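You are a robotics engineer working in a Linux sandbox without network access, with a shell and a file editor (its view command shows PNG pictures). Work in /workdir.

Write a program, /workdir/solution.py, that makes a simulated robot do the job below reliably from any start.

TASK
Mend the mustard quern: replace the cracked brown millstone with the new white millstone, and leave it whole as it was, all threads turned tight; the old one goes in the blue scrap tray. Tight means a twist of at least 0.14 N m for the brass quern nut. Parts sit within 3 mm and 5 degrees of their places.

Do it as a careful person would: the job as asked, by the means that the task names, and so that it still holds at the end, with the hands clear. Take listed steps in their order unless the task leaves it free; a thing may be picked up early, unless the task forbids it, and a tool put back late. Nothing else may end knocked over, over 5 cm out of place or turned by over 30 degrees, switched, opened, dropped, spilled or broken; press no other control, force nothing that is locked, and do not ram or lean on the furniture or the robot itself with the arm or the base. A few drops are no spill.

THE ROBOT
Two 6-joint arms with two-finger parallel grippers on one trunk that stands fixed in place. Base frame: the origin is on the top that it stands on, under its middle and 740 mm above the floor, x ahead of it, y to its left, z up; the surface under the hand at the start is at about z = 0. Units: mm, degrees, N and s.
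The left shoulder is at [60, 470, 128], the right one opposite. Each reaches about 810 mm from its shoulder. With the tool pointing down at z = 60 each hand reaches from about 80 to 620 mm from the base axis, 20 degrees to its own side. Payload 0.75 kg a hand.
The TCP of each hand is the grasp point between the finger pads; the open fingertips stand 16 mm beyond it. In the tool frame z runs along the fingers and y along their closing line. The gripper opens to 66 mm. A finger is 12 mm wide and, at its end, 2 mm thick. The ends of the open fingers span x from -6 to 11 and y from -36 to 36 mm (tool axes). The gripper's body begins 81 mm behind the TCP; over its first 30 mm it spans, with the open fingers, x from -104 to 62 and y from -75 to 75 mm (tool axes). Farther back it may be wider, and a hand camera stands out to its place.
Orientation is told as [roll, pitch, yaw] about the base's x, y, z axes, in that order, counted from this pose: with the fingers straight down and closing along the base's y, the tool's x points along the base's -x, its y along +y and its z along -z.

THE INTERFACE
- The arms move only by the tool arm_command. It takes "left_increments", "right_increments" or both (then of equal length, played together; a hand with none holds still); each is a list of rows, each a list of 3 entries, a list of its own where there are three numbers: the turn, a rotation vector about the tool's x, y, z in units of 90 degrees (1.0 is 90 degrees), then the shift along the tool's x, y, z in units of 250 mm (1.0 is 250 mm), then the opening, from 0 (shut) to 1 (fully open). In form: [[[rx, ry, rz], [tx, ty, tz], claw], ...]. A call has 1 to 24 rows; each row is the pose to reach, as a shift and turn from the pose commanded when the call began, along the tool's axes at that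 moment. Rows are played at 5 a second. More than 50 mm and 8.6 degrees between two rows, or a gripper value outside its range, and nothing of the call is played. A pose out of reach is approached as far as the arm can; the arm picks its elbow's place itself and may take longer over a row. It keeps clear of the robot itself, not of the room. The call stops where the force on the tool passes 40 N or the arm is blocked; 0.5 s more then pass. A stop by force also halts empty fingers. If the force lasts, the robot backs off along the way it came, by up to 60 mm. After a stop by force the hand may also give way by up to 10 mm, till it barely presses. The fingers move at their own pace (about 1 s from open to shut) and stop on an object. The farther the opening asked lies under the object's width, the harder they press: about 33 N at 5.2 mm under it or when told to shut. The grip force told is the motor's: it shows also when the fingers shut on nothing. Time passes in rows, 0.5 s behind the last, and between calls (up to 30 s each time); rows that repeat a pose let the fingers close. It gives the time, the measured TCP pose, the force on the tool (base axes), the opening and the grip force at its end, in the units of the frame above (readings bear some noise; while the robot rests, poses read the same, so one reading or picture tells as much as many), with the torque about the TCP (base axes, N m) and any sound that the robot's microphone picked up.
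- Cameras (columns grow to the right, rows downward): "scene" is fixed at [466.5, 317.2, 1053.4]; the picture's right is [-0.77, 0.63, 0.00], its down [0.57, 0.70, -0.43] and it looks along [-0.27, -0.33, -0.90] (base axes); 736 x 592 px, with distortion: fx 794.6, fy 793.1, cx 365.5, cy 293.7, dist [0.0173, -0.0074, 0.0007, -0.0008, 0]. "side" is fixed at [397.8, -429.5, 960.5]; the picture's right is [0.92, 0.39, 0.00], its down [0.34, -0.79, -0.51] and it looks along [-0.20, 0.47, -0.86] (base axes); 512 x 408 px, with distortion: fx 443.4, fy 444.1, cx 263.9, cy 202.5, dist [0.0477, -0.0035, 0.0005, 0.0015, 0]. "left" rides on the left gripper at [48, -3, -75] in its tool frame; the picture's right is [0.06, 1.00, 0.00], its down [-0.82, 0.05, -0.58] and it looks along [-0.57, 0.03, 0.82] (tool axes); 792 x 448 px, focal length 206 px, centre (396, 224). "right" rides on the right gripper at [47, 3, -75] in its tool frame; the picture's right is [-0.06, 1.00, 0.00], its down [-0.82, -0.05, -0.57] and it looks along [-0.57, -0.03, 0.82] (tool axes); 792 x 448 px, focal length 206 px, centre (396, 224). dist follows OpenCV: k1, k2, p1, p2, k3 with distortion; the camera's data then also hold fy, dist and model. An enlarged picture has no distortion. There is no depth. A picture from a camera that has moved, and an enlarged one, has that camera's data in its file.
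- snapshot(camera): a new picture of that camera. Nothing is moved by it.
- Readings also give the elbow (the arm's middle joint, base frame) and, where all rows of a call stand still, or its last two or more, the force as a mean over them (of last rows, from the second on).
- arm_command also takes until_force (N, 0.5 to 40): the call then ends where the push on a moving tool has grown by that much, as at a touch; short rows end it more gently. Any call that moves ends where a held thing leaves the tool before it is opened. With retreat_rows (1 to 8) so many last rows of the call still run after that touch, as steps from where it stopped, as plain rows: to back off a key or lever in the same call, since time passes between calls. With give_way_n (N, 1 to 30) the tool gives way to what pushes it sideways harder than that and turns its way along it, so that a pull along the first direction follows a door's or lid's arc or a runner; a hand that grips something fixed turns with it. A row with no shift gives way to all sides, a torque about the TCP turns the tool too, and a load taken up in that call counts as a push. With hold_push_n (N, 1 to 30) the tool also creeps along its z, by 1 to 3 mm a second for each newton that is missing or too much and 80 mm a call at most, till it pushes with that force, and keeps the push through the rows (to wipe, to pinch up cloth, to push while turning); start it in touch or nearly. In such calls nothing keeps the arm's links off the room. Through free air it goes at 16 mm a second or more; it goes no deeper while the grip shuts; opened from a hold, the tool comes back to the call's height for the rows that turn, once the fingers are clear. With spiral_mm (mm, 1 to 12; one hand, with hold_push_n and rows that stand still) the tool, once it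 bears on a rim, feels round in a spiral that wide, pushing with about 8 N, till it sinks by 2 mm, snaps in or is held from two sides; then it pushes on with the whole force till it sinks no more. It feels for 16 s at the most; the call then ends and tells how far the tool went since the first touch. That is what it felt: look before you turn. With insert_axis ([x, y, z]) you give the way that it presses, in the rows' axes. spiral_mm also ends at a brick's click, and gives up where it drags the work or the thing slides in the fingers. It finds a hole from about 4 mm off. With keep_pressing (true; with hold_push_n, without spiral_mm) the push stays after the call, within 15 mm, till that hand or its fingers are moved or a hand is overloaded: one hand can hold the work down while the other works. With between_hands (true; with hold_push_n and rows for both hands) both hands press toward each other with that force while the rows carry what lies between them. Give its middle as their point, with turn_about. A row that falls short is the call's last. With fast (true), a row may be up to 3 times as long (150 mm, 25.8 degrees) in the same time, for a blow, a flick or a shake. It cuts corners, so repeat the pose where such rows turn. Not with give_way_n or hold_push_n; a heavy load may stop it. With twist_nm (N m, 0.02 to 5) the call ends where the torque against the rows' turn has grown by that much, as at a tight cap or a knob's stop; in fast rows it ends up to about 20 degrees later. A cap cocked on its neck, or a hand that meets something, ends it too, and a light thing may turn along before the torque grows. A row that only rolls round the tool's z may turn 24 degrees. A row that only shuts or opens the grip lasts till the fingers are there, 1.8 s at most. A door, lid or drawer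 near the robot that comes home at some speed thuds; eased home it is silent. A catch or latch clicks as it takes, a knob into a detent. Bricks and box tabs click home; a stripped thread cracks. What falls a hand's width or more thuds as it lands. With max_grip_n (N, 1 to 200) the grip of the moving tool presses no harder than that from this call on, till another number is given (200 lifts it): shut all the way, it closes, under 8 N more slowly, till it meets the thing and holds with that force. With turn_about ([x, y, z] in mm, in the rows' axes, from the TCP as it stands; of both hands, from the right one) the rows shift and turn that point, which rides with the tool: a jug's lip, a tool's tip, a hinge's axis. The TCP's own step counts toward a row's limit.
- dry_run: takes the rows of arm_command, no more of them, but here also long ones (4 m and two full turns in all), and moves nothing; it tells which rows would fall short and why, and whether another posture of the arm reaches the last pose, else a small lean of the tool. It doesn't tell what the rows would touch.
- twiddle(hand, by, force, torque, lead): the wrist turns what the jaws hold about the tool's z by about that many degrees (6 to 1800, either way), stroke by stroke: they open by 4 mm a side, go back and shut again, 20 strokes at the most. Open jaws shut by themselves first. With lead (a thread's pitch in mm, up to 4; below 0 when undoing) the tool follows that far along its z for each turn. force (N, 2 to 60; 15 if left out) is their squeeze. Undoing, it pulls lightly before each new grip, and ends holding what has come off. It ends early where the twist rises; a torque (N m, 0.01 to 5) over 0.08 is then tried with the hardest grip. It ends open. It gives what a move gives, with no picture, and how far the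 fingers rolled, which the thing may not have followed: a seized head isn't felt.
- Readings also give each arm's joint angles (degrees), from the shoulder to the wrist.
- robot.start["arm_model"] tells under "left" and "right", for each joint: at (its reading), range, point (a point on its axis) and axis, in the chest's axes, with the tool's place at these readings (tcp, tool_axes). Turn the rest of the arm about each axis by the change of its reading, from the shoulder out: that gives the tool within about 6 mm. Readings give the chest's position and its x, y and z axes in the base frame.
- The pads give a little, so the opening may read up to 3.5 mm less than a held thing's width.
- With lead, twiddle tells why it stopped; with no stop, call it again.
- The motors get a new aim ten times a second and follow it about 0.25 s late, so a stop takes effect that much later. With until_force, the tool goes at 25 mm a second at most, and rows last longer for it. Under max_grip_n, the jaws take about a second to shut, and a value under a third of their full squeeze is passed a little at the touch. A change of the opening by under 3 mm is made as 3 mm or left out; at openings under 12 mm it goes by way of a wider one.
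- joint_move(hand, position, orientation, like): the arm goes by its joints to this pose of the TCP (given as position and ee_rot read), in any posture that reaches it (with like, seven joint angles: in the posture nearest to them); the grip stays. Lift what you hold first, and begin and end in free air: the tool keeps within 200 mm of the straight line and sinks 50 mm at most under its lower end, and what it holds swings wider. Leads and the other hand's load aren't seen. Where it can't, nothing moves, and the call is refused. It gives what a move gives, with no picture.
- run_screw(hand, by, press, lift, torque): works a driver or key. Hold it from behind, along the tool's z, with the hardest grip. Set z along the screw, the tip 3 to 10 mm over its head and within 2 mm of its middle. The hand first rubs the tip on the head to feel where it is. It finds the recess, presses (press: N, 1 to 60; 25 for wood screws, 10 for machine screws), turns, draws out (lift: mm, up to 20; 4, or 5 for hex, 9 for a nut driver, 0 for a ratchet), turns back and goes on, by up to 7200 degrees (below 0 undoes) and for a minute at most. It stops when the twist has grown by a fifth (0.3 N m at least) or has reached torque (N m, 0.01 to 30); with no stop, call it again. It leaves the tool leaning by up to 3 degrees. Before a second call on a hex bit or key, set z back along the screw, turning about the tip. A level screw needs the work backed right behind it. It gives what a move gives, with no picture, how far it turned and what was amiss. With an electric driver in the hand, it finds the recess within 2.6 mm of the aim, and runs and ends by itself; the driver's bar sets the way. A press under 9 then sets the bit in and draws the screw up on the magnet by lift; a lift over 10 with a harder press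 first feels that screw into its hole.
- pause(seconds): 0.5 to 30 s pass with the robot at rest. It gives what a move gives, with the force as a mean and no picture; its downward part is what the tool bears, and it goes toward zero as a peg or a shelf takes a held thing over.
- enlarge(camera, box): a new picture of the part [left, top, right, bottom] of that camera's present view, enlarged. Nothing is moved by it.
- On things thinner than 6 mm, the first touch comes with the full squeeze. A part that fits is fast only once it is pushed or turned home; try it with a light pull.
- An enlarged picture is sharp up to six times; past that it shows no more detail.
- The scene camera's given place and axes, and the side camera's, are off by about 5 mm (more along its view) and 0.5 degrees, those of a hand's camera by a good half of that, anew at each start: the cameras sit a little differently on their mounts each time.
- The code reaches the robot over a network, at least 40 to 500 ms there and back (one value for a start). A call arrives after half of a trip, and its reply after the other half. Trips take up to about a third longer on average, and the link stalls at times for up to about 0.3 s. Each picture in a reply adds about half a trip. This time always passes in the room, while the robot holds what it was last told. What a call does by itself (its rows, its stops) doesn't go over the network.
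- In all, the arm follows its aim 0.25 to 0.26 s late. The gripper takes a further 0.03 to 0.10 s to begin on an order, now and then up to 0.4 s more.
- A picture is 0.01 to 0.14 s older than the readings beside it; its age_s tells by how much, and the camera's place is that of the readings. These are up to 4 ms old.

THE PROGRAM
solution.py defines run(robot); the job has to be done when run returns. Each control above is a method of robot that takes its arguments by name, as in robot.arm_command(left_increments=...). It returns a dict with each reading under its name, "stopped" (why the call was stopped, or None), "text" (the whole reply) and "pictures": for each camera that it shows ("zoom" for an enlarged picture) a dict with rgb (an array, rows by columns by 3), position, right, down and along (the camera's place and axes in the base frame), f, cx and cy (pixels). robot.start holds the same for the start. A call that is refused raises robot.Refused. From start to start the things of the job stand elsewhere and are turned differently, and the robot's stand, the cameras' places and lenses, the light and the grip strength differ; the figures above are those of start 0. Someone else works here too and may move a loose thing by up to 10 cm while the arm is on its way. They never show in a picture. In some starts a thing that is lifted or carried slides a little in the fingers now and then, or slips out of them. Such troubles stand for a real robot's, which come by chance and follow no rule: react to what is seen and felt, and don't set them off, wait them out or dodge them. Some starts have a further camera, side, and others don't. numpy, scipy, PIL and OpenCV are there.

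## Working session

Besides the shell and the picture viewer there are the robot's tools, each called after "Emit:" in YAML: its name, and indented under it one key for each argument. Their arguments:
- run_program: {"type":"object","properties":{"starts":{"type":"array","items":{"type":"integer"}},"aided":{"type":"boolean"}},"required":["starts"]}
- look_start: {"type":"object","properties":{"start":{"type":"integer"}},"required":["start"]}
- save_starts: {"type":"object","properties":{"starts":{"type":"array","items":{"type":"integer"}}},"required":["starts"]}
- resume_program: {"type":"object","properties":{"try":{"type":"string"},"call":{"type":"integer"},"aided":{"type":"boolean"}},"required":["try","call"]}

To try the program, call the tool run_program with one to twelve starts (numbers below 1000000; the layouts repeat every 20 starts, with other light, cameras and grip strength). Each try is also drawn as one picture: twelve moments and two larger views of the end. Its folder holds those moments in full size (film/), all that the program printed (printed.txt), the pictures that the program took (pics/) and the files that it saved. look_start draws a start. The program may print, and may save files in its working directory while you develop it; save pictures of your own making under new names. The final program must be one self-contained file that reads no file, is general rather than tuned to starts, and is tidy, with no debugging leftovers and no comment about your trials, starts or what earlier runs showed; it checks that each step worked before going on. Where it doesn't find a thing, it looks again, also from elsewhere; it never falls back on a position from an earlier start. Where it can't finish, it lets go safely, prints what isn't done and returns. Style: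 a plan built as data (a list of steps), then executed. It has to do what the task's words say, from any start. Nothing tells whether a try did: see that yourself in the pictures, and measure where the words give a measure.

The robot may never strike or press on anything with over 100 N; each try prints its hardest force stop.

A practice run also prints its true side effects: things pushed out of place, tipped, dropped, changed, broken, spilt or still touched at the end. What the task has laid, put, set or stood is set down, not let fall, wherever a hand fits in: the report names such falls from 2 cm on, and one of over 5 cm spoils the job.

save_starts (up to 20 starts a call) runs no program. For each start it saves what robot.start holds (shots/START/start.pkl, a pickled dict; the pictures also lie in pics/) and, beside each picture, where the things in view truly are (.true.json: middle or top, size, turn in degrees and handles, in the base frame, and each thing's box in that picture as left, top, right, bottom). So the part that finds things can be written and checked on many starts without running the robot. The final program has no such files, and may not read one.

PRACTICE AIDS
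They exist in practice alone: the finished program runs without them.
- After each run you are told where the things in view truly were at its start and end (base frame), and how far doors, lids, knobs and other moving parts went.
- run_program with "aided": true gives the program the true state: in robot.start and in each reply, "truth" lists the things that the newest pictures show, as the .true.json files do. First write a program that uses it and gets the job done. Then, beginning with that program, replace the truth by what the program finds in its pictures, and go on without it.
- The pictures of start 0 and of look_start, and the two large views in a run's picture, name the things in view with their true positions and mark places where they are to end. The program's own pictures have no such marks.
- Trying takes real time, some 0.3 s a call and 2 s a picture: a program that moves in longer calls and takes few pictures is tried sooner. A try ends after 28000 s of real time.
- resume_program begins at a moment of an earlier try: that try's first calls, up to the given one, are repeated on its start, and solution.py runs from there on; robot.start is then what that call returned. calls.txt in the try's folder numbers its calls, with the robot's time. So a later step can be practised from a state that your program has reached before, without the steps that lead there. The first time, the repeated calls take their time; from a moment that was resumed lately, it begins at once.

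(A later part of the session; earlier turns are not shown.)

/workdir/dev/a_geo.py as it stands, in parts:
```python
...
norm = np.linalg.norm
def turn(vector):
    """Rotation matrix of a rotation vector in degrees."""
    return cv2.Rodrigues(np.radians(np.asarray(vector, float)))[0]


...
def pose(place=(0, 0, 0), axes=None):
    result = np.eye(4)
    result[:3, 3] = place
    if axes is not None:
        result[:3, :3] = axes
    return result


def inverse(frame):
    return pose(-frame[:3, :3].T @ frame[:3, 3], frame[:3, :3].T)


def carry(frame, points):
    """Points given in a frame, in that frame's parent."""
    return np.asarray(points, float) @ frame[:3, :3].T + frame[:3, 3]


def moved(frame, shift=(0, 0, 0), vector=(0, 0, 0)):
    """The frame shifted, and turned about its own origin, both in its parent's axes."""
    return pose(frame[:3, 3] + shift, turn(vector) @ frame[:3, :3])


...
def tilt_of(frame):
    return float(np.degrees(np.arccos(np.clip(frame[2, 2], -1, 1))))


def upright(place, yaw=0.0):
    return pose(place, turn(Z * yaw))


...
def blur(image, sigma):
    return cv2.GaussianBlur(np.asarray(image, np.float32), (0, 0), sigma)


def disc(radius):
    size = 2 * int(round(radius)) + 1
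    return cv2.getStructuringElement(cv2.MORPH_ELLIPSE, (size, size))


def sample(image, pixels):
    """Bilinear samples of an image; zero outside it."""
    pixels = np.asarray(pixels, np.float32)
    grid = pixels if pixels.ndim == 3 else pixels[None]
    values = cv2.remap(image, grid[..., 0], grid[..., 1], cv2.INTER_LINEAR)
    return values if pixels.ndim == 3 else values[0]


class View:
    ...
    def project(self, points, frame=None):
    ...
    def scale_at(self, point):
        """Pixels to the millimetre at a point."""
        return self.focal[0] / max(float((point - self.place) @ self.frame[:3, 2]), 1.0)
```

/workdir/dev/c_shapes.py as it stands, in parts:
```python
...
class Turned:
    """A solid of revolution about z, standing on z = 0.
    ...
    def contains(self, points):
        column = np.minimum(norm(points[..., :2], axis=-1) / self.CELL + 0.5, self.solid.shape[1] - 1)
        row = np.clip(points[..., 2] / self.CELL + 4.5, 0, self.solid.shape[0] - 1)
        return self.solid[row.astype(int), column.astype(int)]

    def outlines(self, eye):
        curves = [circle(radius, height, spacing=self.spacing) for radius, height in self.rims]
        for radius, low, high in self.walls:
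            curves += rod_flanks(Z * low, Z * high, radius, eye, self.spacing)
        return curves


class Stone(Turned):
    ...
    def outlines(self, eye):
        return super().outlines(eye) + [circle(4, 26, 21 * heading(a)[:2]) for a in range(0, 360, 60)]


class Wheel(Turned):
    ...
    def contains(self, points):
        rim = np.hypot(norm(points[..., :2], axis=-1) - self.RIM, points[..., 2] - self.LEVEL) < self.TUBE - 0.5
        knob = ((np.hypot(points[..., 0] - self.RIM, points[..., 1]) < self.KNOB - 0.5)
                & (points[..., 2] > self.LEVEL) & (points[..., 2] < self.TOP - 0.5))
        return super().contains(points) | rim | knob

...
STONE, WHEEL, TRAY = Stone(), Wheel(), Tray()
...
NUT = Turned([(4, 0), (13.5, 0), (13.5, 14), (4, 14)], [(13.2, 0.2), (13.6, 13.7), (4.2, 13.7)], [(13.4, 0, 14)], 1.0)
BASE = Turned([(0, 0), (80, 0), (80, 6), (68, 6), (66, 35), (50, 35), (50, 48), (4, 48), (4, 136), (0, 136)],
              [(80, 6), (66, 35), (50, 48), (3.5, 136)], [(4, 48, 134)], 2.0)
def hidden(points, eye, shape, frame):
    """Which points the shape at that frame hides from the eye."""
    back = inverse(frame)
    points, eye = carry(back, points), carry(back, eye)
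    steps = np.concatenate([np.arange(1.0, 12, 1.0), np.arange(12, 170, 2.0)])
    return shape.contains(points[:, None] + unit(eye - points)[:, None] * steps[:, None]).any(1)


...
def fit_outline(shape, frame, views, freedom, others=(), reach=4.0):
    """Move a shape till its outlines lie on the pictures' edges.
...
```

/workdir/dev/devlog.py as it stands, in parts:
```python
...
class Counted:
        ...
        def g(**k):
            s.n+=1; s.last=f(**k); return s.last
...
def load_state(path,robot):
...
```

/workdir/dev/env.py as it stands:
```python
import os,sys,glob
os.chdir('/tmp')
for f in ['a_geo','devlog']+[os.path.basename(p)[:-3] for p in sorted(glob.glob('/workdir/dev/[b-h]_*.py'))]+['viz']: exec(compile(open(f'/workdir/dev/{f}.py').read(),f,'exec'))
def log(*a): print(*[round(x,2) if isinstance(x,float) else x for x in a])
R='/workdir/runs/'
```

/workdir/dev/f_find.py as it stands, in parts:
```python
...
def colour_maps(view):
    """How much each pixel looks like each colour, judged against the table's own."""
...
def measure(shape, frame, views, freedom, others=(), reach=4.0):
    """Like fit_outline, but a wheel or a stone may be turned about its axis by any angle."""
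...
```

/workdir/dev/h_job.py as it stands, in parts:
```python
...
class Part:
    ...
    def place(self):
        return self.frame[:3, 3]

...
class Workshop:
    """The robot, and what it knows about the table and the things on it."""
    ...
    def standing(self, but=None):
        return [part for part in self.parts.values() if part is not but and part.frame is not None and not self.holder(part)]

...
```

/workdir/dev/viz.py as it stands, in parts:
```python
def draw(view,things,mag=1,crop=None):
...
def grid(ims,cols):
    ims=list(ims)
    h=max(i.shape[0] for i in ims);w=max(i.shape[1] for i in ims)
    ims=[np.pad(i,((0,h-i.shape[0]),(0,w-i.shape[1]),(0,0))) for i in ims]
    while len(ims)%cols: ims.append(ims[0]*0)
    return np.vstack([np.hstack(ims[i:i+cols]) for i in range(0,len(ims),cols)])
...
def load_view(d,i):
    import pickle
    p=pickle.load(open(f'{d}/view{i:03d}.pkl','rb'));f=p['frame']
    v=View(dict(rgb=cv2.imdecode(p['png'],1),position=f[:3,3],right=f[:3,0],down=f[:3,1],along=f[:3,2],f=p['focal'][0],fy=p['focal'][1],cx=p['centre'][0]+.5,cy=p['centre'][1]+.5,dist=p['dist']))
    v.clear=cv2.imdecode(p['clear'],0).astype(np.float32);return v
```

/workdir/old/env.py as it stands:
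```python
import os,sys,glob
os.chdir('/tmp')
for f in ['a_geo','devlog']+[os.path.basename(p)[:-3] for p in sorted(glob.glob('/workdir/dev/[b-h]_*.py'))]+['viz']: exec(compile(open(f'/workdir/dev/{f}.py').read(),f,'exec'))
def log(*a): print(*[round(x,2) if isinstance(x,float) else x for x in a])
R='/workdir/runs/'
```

```bash
cd /workdir; for s in 202 140 141 142 143 144 145 146 147 148 149 151; do echo -n "$s: "; grep -h GREMLIN runs/041_start$s/log.txt | tr '\n' ' '; grep -h -A1 GREMLIN runs/041_start$s/log.txt | tail -1 | cut -c1-100;  done; cat > /tmp/v.py <<'EOF'
exec(open('/workdir/dev/env.py').read())
ims=[]
for s in (140,142,144,145,146,147,148,151):
    d=R+'041_start%d'%s; n=len(glob.glob(d+'/view*.pkl'))
    v=load_view(d,n-4); ims.append(cv2.resize(draw(v,[]),None,fx=.62,fy=.62,interpolation=cv2.INTER_AREA))
cv2.imwrite('/tmp/m.png',grid(ims,4))
EOF
python3 /tmp/v.py
```

```text
202: 140: !!! GREMLIN [ 54.85 -33.44 156.39]   TRUTH
141: 142: !!! GREMLIN [ 38.82  74.09 147.81]   TRUTH
143: 144: !!! GREMLIN [ 43.06 -15.63 163.93]   TRUTH
145: !!! GREMLIN [ 25.63  16.37 175.15]   TRUTH
146: !!! GREMLIN [ 29.8  -77.81 187.53]   TRUTH
147: !!! GREMLIN [-33.53  73.57 142.77]   TRUTH
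148: !!! GREMLIN [ 60.96 113.34 144.96]   TRUTH
149: 151: !!! GREMLIN [ -1.81 -37.11 169.08]   TRUTH
```

View /tmp/m.png

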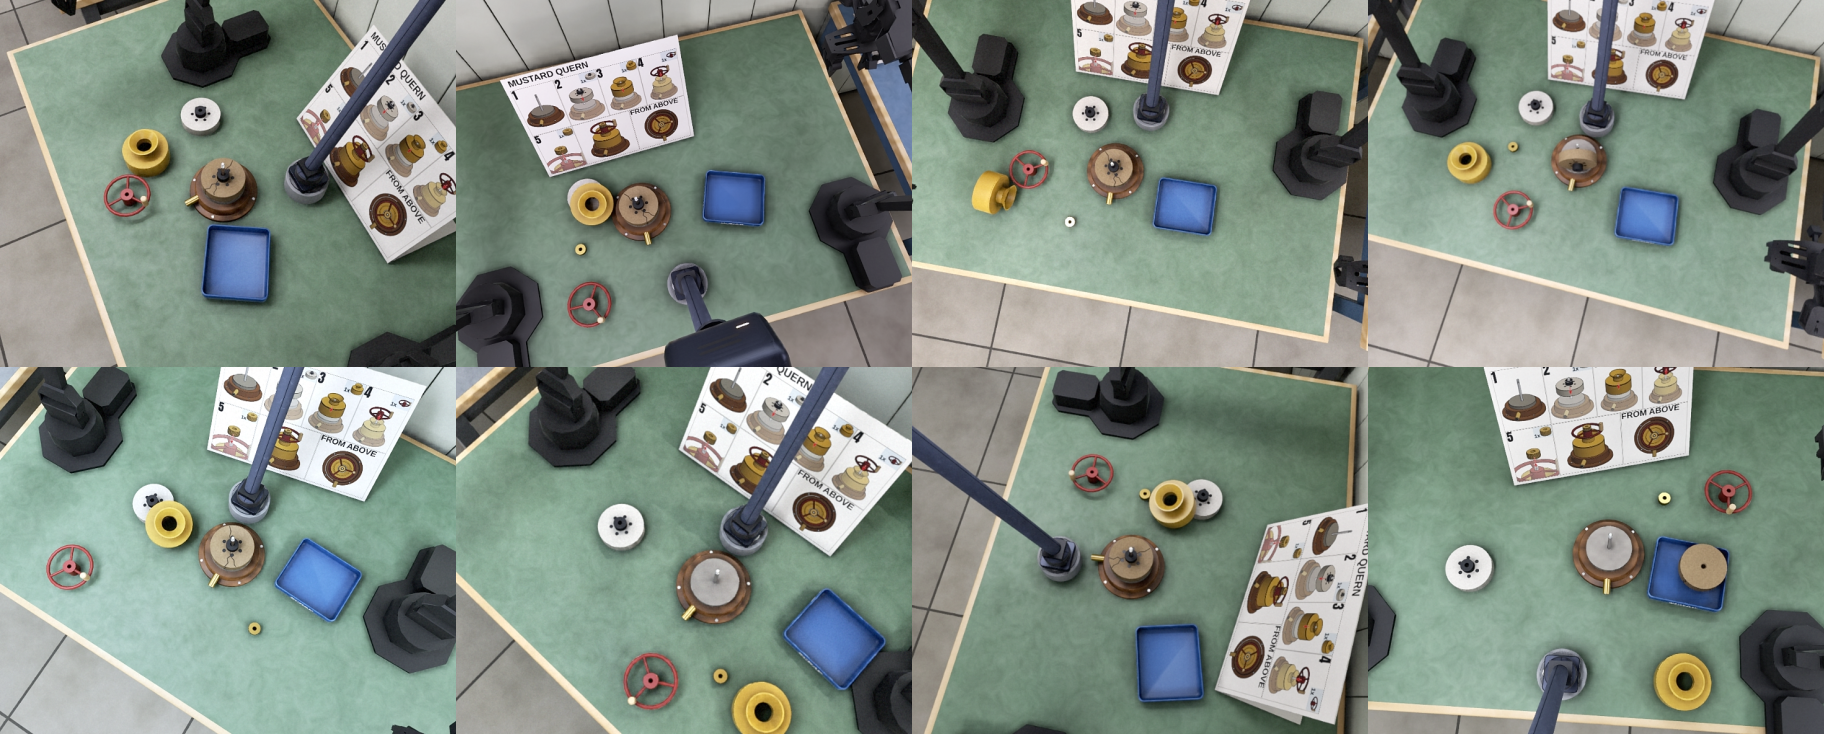

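```bash
cd /workdir; cat > /tmp/v.py <<'EOF'
exec(open('/workdir/dev/env.py').read())
ims=[]
for s in (100,107,108,112,119,109):
    d=R+'037_start%d'%s; n=len(glob.glob(d+'/view*.pkl'))
    shop,_=load_state(d+'/state_seen.pkl',None)
    for k in (3,2,1,0):
        v=load_view(d,n-k); p=shop.quern[:3,3]+(110 if s!=109 else 50)*Z; c=v.project(p); h=(62 if s!=109 else 110)*v.scale_at(p)
        M=np.float32([[140/h,0,140-c[0]*140/h],[0,140/h,140-c[1]*140/h]])
        ims.append(cv2.warpAffine(draw(v,[]),M,(280,280),flags=cv2.INTER_CUBIC))
cv2.imwrite('/tmp/m.png',grid([ims[j*4+i] for i in range(4) for j in range(6)],6))
EOF
python3 /tmp/v.py
```

```text
(no output)
```

View /tmp/m.png

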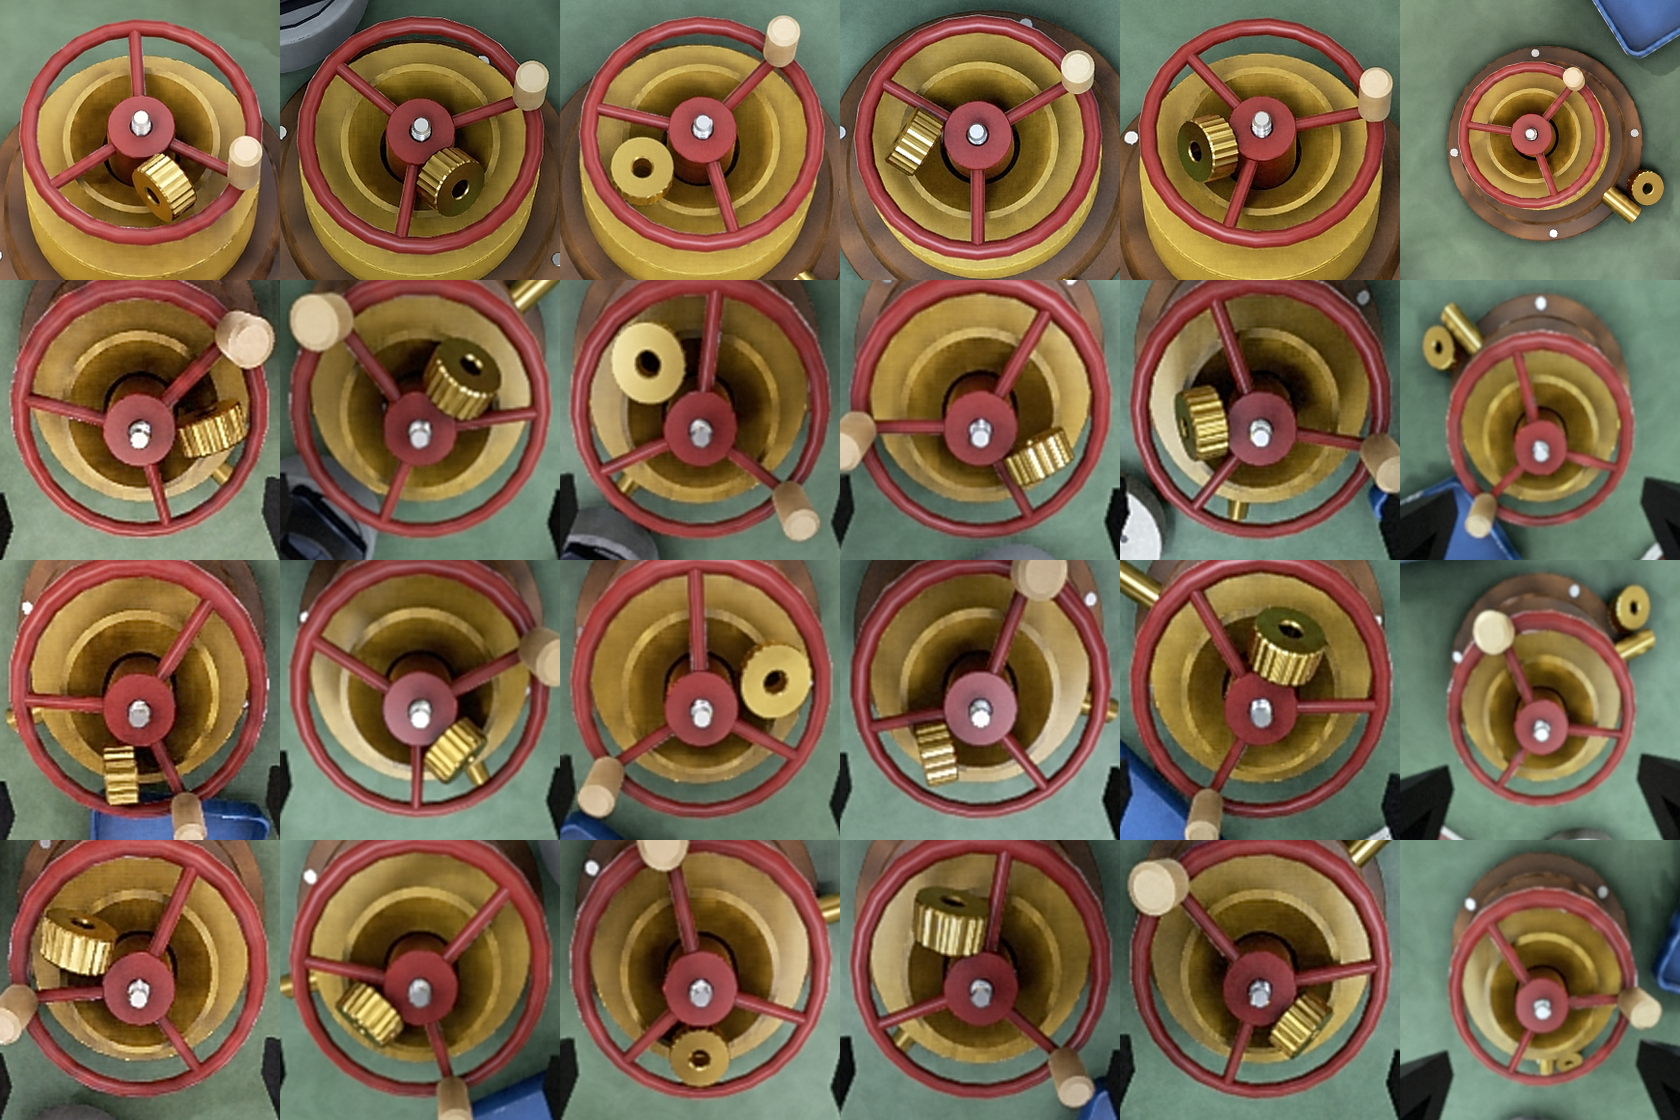

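```bash
cd /workdir
cat > /tmp/hunt.py <<'EOF'
from scipy.ndimage import distance_transform_edt, map_coordinates
class Clutter:
    """How far the points round a place lie from the table and from some shapes."""
    CELL, SPAN = 2.0, 150
    def __init__(self, place, things):
        self.low = np.array([*(place[:2] - self.SPAN), -1.0])
        cells = self.low + self.CELL * np.stack(np.indices((self.SPAN, self.SPAN, 90)), -1)
        solid = cells[..., 2] < 0
        for shape, frame in things:
            solid |= shape.contains(carry(inverse(frame), cells))
        self.field = distance_transform_edt(~solid) * self.CELL - 1
    def distance(self, points):
        return map_coordinates(self.field, np.moveaxis((points - self.low) / self.CELL, -1, 0), order=1, mode="nearest")

def edge_layers(view, colour, spread):
    soft = blur(np.sqrt(view.rgb + 12), 0.8)
    down, right = np.gradient(soft, axis=(0, 1))
    strengths = np.array([2 * norm(right * x + down * y, axis=-1) for x, y, _ in map(heading, np.arange(8) * 22.5)])
    near = cv2.dilate(colour_maps(view)[colour], disc(spread + 2))
    layers = np.float32(strengths / (strengths + 1.5) * (strengths > 0.9 * strengths.max(0)) * near)
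    layers = np.array([blur(cv2.dilate(layer, disc(spread)), 0.5 * spread) for layer in layers])
    return layers - 0.5 * layers.mean(0)

def find_anyhow(shape, middle, colour, views, place, others, keep=16):
    t=time.time()
    step = 2.6 + 0.08 * shape.radius
    middles = (np.mgrid[-130:130:step, -130:130:step, 4:165:step].reshape(3, -1).T + place * [1, 1, 0])
    room = Clutter(place, others).distance(middles)
    middles = middles[(room > 4) & (room < shape.radius + 3)]
    n0=len(middles)
    scales = [view.scale_at(place) for view in views]
    pixels = [view.project(middles) for view in views]
    shown = np.array([sample(blur(colour_maps(v)[colour], 0.25 * shape.radius * s), p[None][:, :32000])[0] if 0 else np.concatenate([sample(b,p[i:i+30000]) for b in [blur(colour_maps(v)[colour], 0.25 * shape.radius * s)] for i in range(0,len(p),30000)]) for v, s, p in zip(views, scales, pixels)])
    k=np.sort(shown,0)[-2]>0.25
    middles,shown=middles[k],shown[:,k]
    seen = np.array([(sample(v.clear, v.project(middles)) > 0.99) & ~np.any([hidden(middles, v.place, *other) for other in others], axis=0) for v in views])
    colourful=(shown*seen).sum(0)/(seen.sum(0)+0.5)
    k=np.argsort(-colourful)[:5000]; k=k[(colourful[k]>0.2)&(seen.sum(0)[k]>1)]
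    middles,seen=middles[k],seen[:,k]
    layers = [edge_layers(view, colour, 0.45 * step * scale) for view, scale in zip(views, scales)]
    t1=time.time()
    found=[]
    for k in range(90 if shape is NUT else 180):
        stance = pose(axes=turn(137.5 * k * Z) @ turn(np.degrees(np.arccos(1 - (k + 0.5) / 90)) * Y)) @ pose(-middle * Z)
        total = 0
        for view, layer, sees in zip(views, layers, seen):
            frame=moved(stance,middles.mean(0))
            curves = shape.outlines(carry(inverse(frame), view.place))
            points, tangents = (np.vstack(v) for v in zip(*curves))
            pick=np.linspace(0,len(points)-1,60).astype(int)
            points,tangents=carry(frame,points[pick]),tangents[pick]@frame[:3,:3].T
            vis=~hidden(points,view.place,shape,frame); points,tangents=points[vis],tangents[vis]
            along=view.project(points+tangents)-view.project(points)
            bins=np.round(np.degrees(np.arctan2(along[:,0],-along[:,1]))/22.5).astype(int)%8
            px=np.clip(view.project(middles[:,None]+(points-middles.mean(0)))+0.5,0,view.size-1).astype(int)
            total=total+layer[bins,px[...,1],px[...,0]].mean(1)*sees
        total/=seen.sum(0)+0.5
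        for i in np.argsort(-total)[:3]: found.append((total[i],moved(stance,middles[i])))
    found.sort(key=lambda e:-e[0]); t2=time.time()
    chosen=[]
    for s,f in found:
        if len(chosen)<keep and all(norm(carry(f,middle*Z)-carry(g,middle*Z))>2*step or abs(f[:3,2]@g[:3,2])<0.9 or f[:3,2]@g[:3,2]<0 and shape is not NUT for _,g in chosen): chosen.append((s,f))
    res=[(*measure(shape,f,views,[4,4,4,10,10,10],others,step),s) for s,f in chosen]
    print('  n',n0,len(middles),'time %.1f %.1f %.1f'%(t1-t,t2-t1,time.time()-t2))
    return res
EOF
cat > /tmp/t.py <<'EOF'
exec(open('/workdir/dev/env.py').read()); exec(open('/tmp/hunt.py').read())
ims=[]
for a in sys.argv[2:]:
    d=R+a; n=len(glob.glob(d+'/view*.pkl'))
    shop,_=load_state(d+'/state_seen.pkl',None)
    part=shop.parts[sys.argv[1]]; views=[load_view(d,n-k) for k in (3,2,1,0)]
    others=[(p.shape,p.frame) for p in shop.standing(part)]+[(BASE,shop.quern)]
    mid,col={'nut':(7,'brass'),'wheel':(29.5,'red'),'cover':(30,'yellow'),'old stone':(13,'brown')}[sys.argv[1]]
    print(a,[l for l in open(d+'/log.txt') if 'TRUTH' in l][-1][:150].strip(),'Q',shop.quern[:3,3])
    res=find_anyhow(part.shape,mid,col,views,shop.quern[:3,3]+90*Z,others)
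    for i in np.argsort([-r[1] for r in res])[:3]: f,sh,s=res[i]; print('   ',i,carry(f,part.shape.height/2*Z).round(0),'t%.0f share %.2f coarse %.2f'%(tilt_of(f),sh,s))
    f=max(res,key=lambda r:r[1])[0]
    ims+=[draw(v,[(part.shape,f)],m,200) for v,m in zip(views[:2],(.5,2) if part.shape is NUT else (.4,1))]
cv2.imwrite('/tmp/m.png',grid(ims,8))
EOF
nproc; python3 /tmp/t.py nut 037_start{100,107,108,112,119,109,101,102}
```

```text
2
037_start100 TRUTH NEW 147,-279,21 y156 t0 | COV 182,-70,73 y90 t0 | WHL 182,-69,122 y93 t0 | NUT 201,-48,124 y-106 t96 | OLD 182,-70,69 y90 t0 | Q [196.7  -70.26  -1.53]
  n 34073 4759 time 3.1 5.6 2.9
    0 [216. -47. 123.] t84 share 0.85 coarse 0.36
    3 [209. -37. 127.] t84 share 0.67 coarse 0.33
    9 [213. -46. 125.] t27 share 0.67 coarse 0.32
037_start107 TRUTH NEW 167,-207,21 y-41 t0 | COV 132,30,73 y90 t0 | WHL 132,31,122 y90 t0 | NUT 157,35,122 y124 t61 | OLD 132,30,69 y90 t0 | Q [128.48  25.57   1.75]
  n 33103 4806 time 3.1 5.7 2.5
    0 [153.  31. 123.] t62 share 0.86 coarse 0.38
    12 [153.  31. 123.] t62 share 0.86 coarse 0.32
    15 [210.  25.  12.] t85 share 0.71 coarse 0.32
037_start108 TRUTH NEW 308,224,21 y-36 t0 | COV 168,20,73 y-90 t0 | WHL 168,19,122 y-90 t0 | NUT 175,50,118 y-46 t180 | OLD 168,20,69 y-90 t0 | Q [166.04  23.69  -0.72]
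  n 31832 4765 time 2.9 6.2 3.3
    2 [173.  54. 118.] t1 share 0.91 coarse 0.45
    4 [173.  54. 118.] t4 share 0.85 coarse 0.42
    3 [174.  54. 118.] t9 share 0.84 coarse 0.42
037_start112 TRUTH NEW 72,-245,21 y3 t0 | COV 182,30,73 y90 t0 | WHL 182,31,122 y90 t0 | NUT 170,5,123 y-81 t102 | OLD 182,30,69 y90 t0 | Q [187.95  36.09   1.79]
  n 32306 4858 time 3.1 5.7 2.6
    2 [176.  11. 124.] t79 share 0.82 coarse 0.34
    10 [177.  11. 124.] t82 share 0.76 coarse 0.31
    14 [202.  72. 118.] t88 share 0.67 coarse 0.31
037_start119 TRUTH NEW 137,125,21 y-80 t0 | COV 268,20,73 y-90 t0 | WHL 268,19,122 y-90 t0 | NUT 265,44,122 y-119 t64 | OLD 268,20,69 y-90 t0 | Q [271.85  29.49   1.38]
  n 34705 4809 time 3.4 6.0 1.9
    0 [269.  54. 123.] t64 share 0.85 coarse 0.39
    1 [192.  31.  13.] t94 share 0.80 coarse 0.37
    14 [271.  53. 118.] t55 share 0.68 coarse 0.33
037_start109 TRUTH NEW 255,183,21 y-106 t0 | COV 218,-30,73 y-90 t0 | WHL 218,-31,122 y-90 t0 | NUT 131,-53,12 y36 t156 | OLD 218,-30,69 y-90 t0 | Q [224.12 -34.71   0.61]
  n 34361 4884 time 2.3 4.5 1.9
    5 [137. -59.  11.] t18 share 0.85 coarse 0.39
    1 [137. -58.  11.] t18 share 0.83 coarse 0.42
    7 [137. -59.  11.] t18 share 0.83 coarse 0.39
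037_start101 TRUTH NEW 349,152,21 y-33 t0 | COV 268,-80,73 y-90 t0 | WHL 268,-81,122 y-90 t0 | NUT 268,-80,141 y-47 t0 | OLD 268,-80,69 y-90 t0 | Q [268.9  -83.02   1.29]
  n 34414 4756 time 2.4 4.4 2.1
    0 [269. -83. 141.] t1 share 0.94 coarse 0.47
    3 [269. -83. 141.] t1 share 0.93 coarse 0.43
    5 [269. -83. 141.] t0 share 0.92 coarse 0.41
037_start102 TRUTH NEW 290,202,21 y-172 t0 | COV 218,70,73 y-90 t0 | WHL 218,69,122 y-90 t0 | NUT 218,70,141 y-27 t0 | OLD 218,70,69 y-90 t0 | Q [225.96  63.81   1.21]
  n 33645 4825 time 2.4 4.4 2.0
    0 [226.  64. 141.] t1 share 0.86 coarse 0.47
    2 [226.  64. 141.] t4 share 0.86 coarse 0.44
    6 [226.  64. 141.] t4 share 0.85 coarse 0.41
```

```bash
cd /workdir; cp /tmp/hunt.py dev/hunt_proto.txt; python3 /tmp/t.py wheel 038_start{123,132,127,139} 2>&1 | cut -c1-170; cp /tmp/m.png /tmp/m1.png; python3 /tmp/t.py "old stone" 041_start145 038_start120| cut -c1-170; cp /tmp/m.png /tmp/m2.png; python3 /tmp/t.py cover 041_start{142,146}| cut -c1-170; python3 -c "
import cv2,numpy as np
cv2.imwrite('/tmp/m.png',np.vstack([cv2.imread(f) for f in ('/tmp/m1.png','/tmp/m2.png','/tmp/m.png')]))"
```

```text
038_start123 TRUTH NEW 218,174,21 y178 t0 | COV 167,21,73 y-90 t0 | WHL 154,30,140 y-87 t32 | NUT 102,243,7 y-88 t0 | OLD 168,20,69 y-90 t0 | Q [155.77  17.52  -1.56]
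  n 16749 2210 time 1.6 5.1 7.4
    0 [141.  30. 135.] t145 share 0.63 coarse 0.30
    1 [143.  28. 139.] t35 share 0.62 coarse 0.30
    2 [142.  28. 137.] t24 share 0.50 coarse 0.30
038_start132 TRUTH NEW 72,-245,21 y3 t0 | COV 182,31,73 y89 t0 | WHL 181,68,130 y6 t66 | NUT 335,127,7 y54 t0 | OLD 182,30,69 y90 t0 | Q [177.94  39.85   1.47]
  n 16273 1474 time 1.4 3.9 6.3
    4 [176.  79. 130.] t66 share 0.70 coarse 0.28
    1 [175.  75. 128.] t114 share 0.65 coarse 0.28
    0 [181.  82. 120.] t69 share 0.52 coarse 0.29
038_start127 TRUTH NEW 167,-207,21 y-41 t0 | COV 132,30,73 y90 t0 | WHL 132,31,122 y74 t0 | NUT 271,160,7 y-15 t0 | OLD 132,30,69 y90 t0 | Q [130.74  28.72   0.21]
  n 16489 917 time 1.4 2.8 7.6
    3 [130.  29. 117.] t179 share 0.72 coarse 0.30
    2 [130.  29. 122.] t3 share 0.70 coarse 0.30
    11 [130.  23.  97.] t151 share 0.57 coarse 0.27
038_start139 TRUTH NEW 137,125,21 y-80 t0 | COV 268,20,73 y-90 t0 | WHL 268,19,122 y-95 t0 | NUT 321,199,7 y-117 t0 | OLD 268,20,69 y-90 t0 | Q [278.82  19.82   1.15]
  n 16851 810 time 1.4 2.6 7.7
    3 [279.  20. 123.] t1 share 0.74 coarse 0.29
    6 [279.  20. 123.] t1 share 0.74 coarse 0.28
    1 [276.  23. 115.] t154 share 0.53 coarse 0.32
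041_start145 TRUTH Q [131.75 -26.42  -0.87]
  n 16731 4999 time 2.1 7.9 5.0
    0 [166. -17.  97.] t90 share 0.91 coarse 0.30
    1 [133. -26.  27.] t179 share 0.67 coarse 0.30
    13 [129.  -8.  44.] t147 share 0.47 coarse 0.25
038_start120 TRUTH NEW 147,-279,21 y156 t0 | COV 0,-275,38 y120 t0 | WHL 338,-278,32 y90 t0 | NUT 360,-138,7 y-23 t0 | OLD 182,-70,69 y90 t0 | Q [173.37 -73.14  -0.26]
  n 16366 5000 time 1.9 8.1 5.2
    6 [173. -73.  52.] t179 share 0.97 coarse 0.29
    0 [173. -73.  52.] t179 share 0.97 coarse 0.31
    12 [173. -73.  68.] t0 share 0.97 coarse 0.28
041_start142 TRUTH Q [222.57  64.32   0.6 ]
  n 16089 2209 time 1.7 4.1 3.0
    2 [261. 181.  55.] t21 share 0.96 coarse 0.37
    0 [261. 181.  55.] t21 share 0.96 coarse 0.39
    11 [261. 181.  55.] t21 share 0.96 coarse 0.32
041_start146 TRUTH Q [134.61  22.27  -0.06]
  n 16245 578 time 1.5 1.4 2.8
    15 [ 134. -116.   54.] t100 share 0.39 coarse 0.14
    1 [ 143. -109.   40.] t31 share 0.36 coarse 0.17
    11 [ 156. -117.   31.] t164 share 0.36 coarse 0.14
```

View /tmp/m.png

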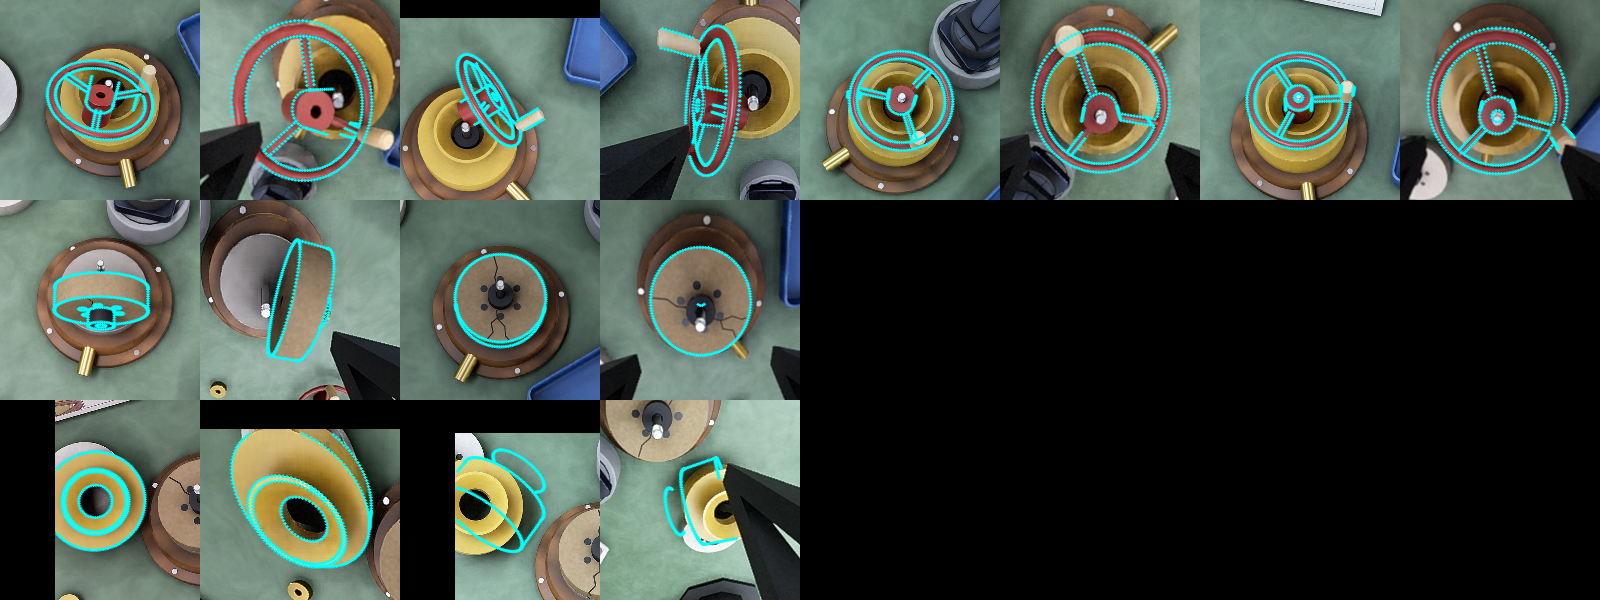

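```bash
cd /workdir; rm -rf old; mkdir old; cp dev/[a-h]_*.py dev/z_plan.py old/; cat > /tmp/v.py <<'EOF'
exec(open('/workdir/dev/env.py').read())
SP=Turned([(0,0),(7,0),(7,40),(0,40)],[(7,40)],[(7,2,40)],1.0)
ims=[]
for a in ('037_start109','037_start100','038_start127','041_start145','038_start120'):
    d=R+a; n=len(glob.glob(d+'/view*.pkl'))
    shop,_=load_state(d+'/state_seen.pkl',None)
    views=[load_view(d,n-k) for k in (3,2,1,0)]
    q=upright(shop.quern[:3,3],shop.yaws[WHEEL])
    f=q@pose([0,-64,20],turn(90*X))
    oth=[(p.shape,p.frame) for p in shop.standing() if p.mounted]+[(BASE,shop.quern)]
    f,s=fit_outline(SP,f,views,[6,6,8,15,15,8],oth,8)
    l=inverse(q)@f; print(a,carry(l,[[0,0,0],[0,0,40]]).ravel(),s)
    ims+=[draw(v,[(SP,f)],m,200) for v,m in zip(views,(.8,4,4,4))]
cv2.imwrite('/tmp/m.png',grid(ims,8))
EOF
python3 /tmp/v.py
```

```text
037_start109 [   5.36  -64.37   26.56    5.65 -104.08   21.77] 0.48672566371681414
037_start100 [  1.5  -55.32  26.53   2.06 -94.94  21.1 ] 0.72265625
038_start127 [  6.49 -56.22  25.74   7.82 -95.97  21.54] 0.6888217522658611
041_start145 [ -0.9  -58.15   8.35  -0.42 -97.93   4.14] 0.3165680473372781
038_start120 [  1.97 -55.69  23.55  -0.39 -95.32  18.68] 0.7638483965014577
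```

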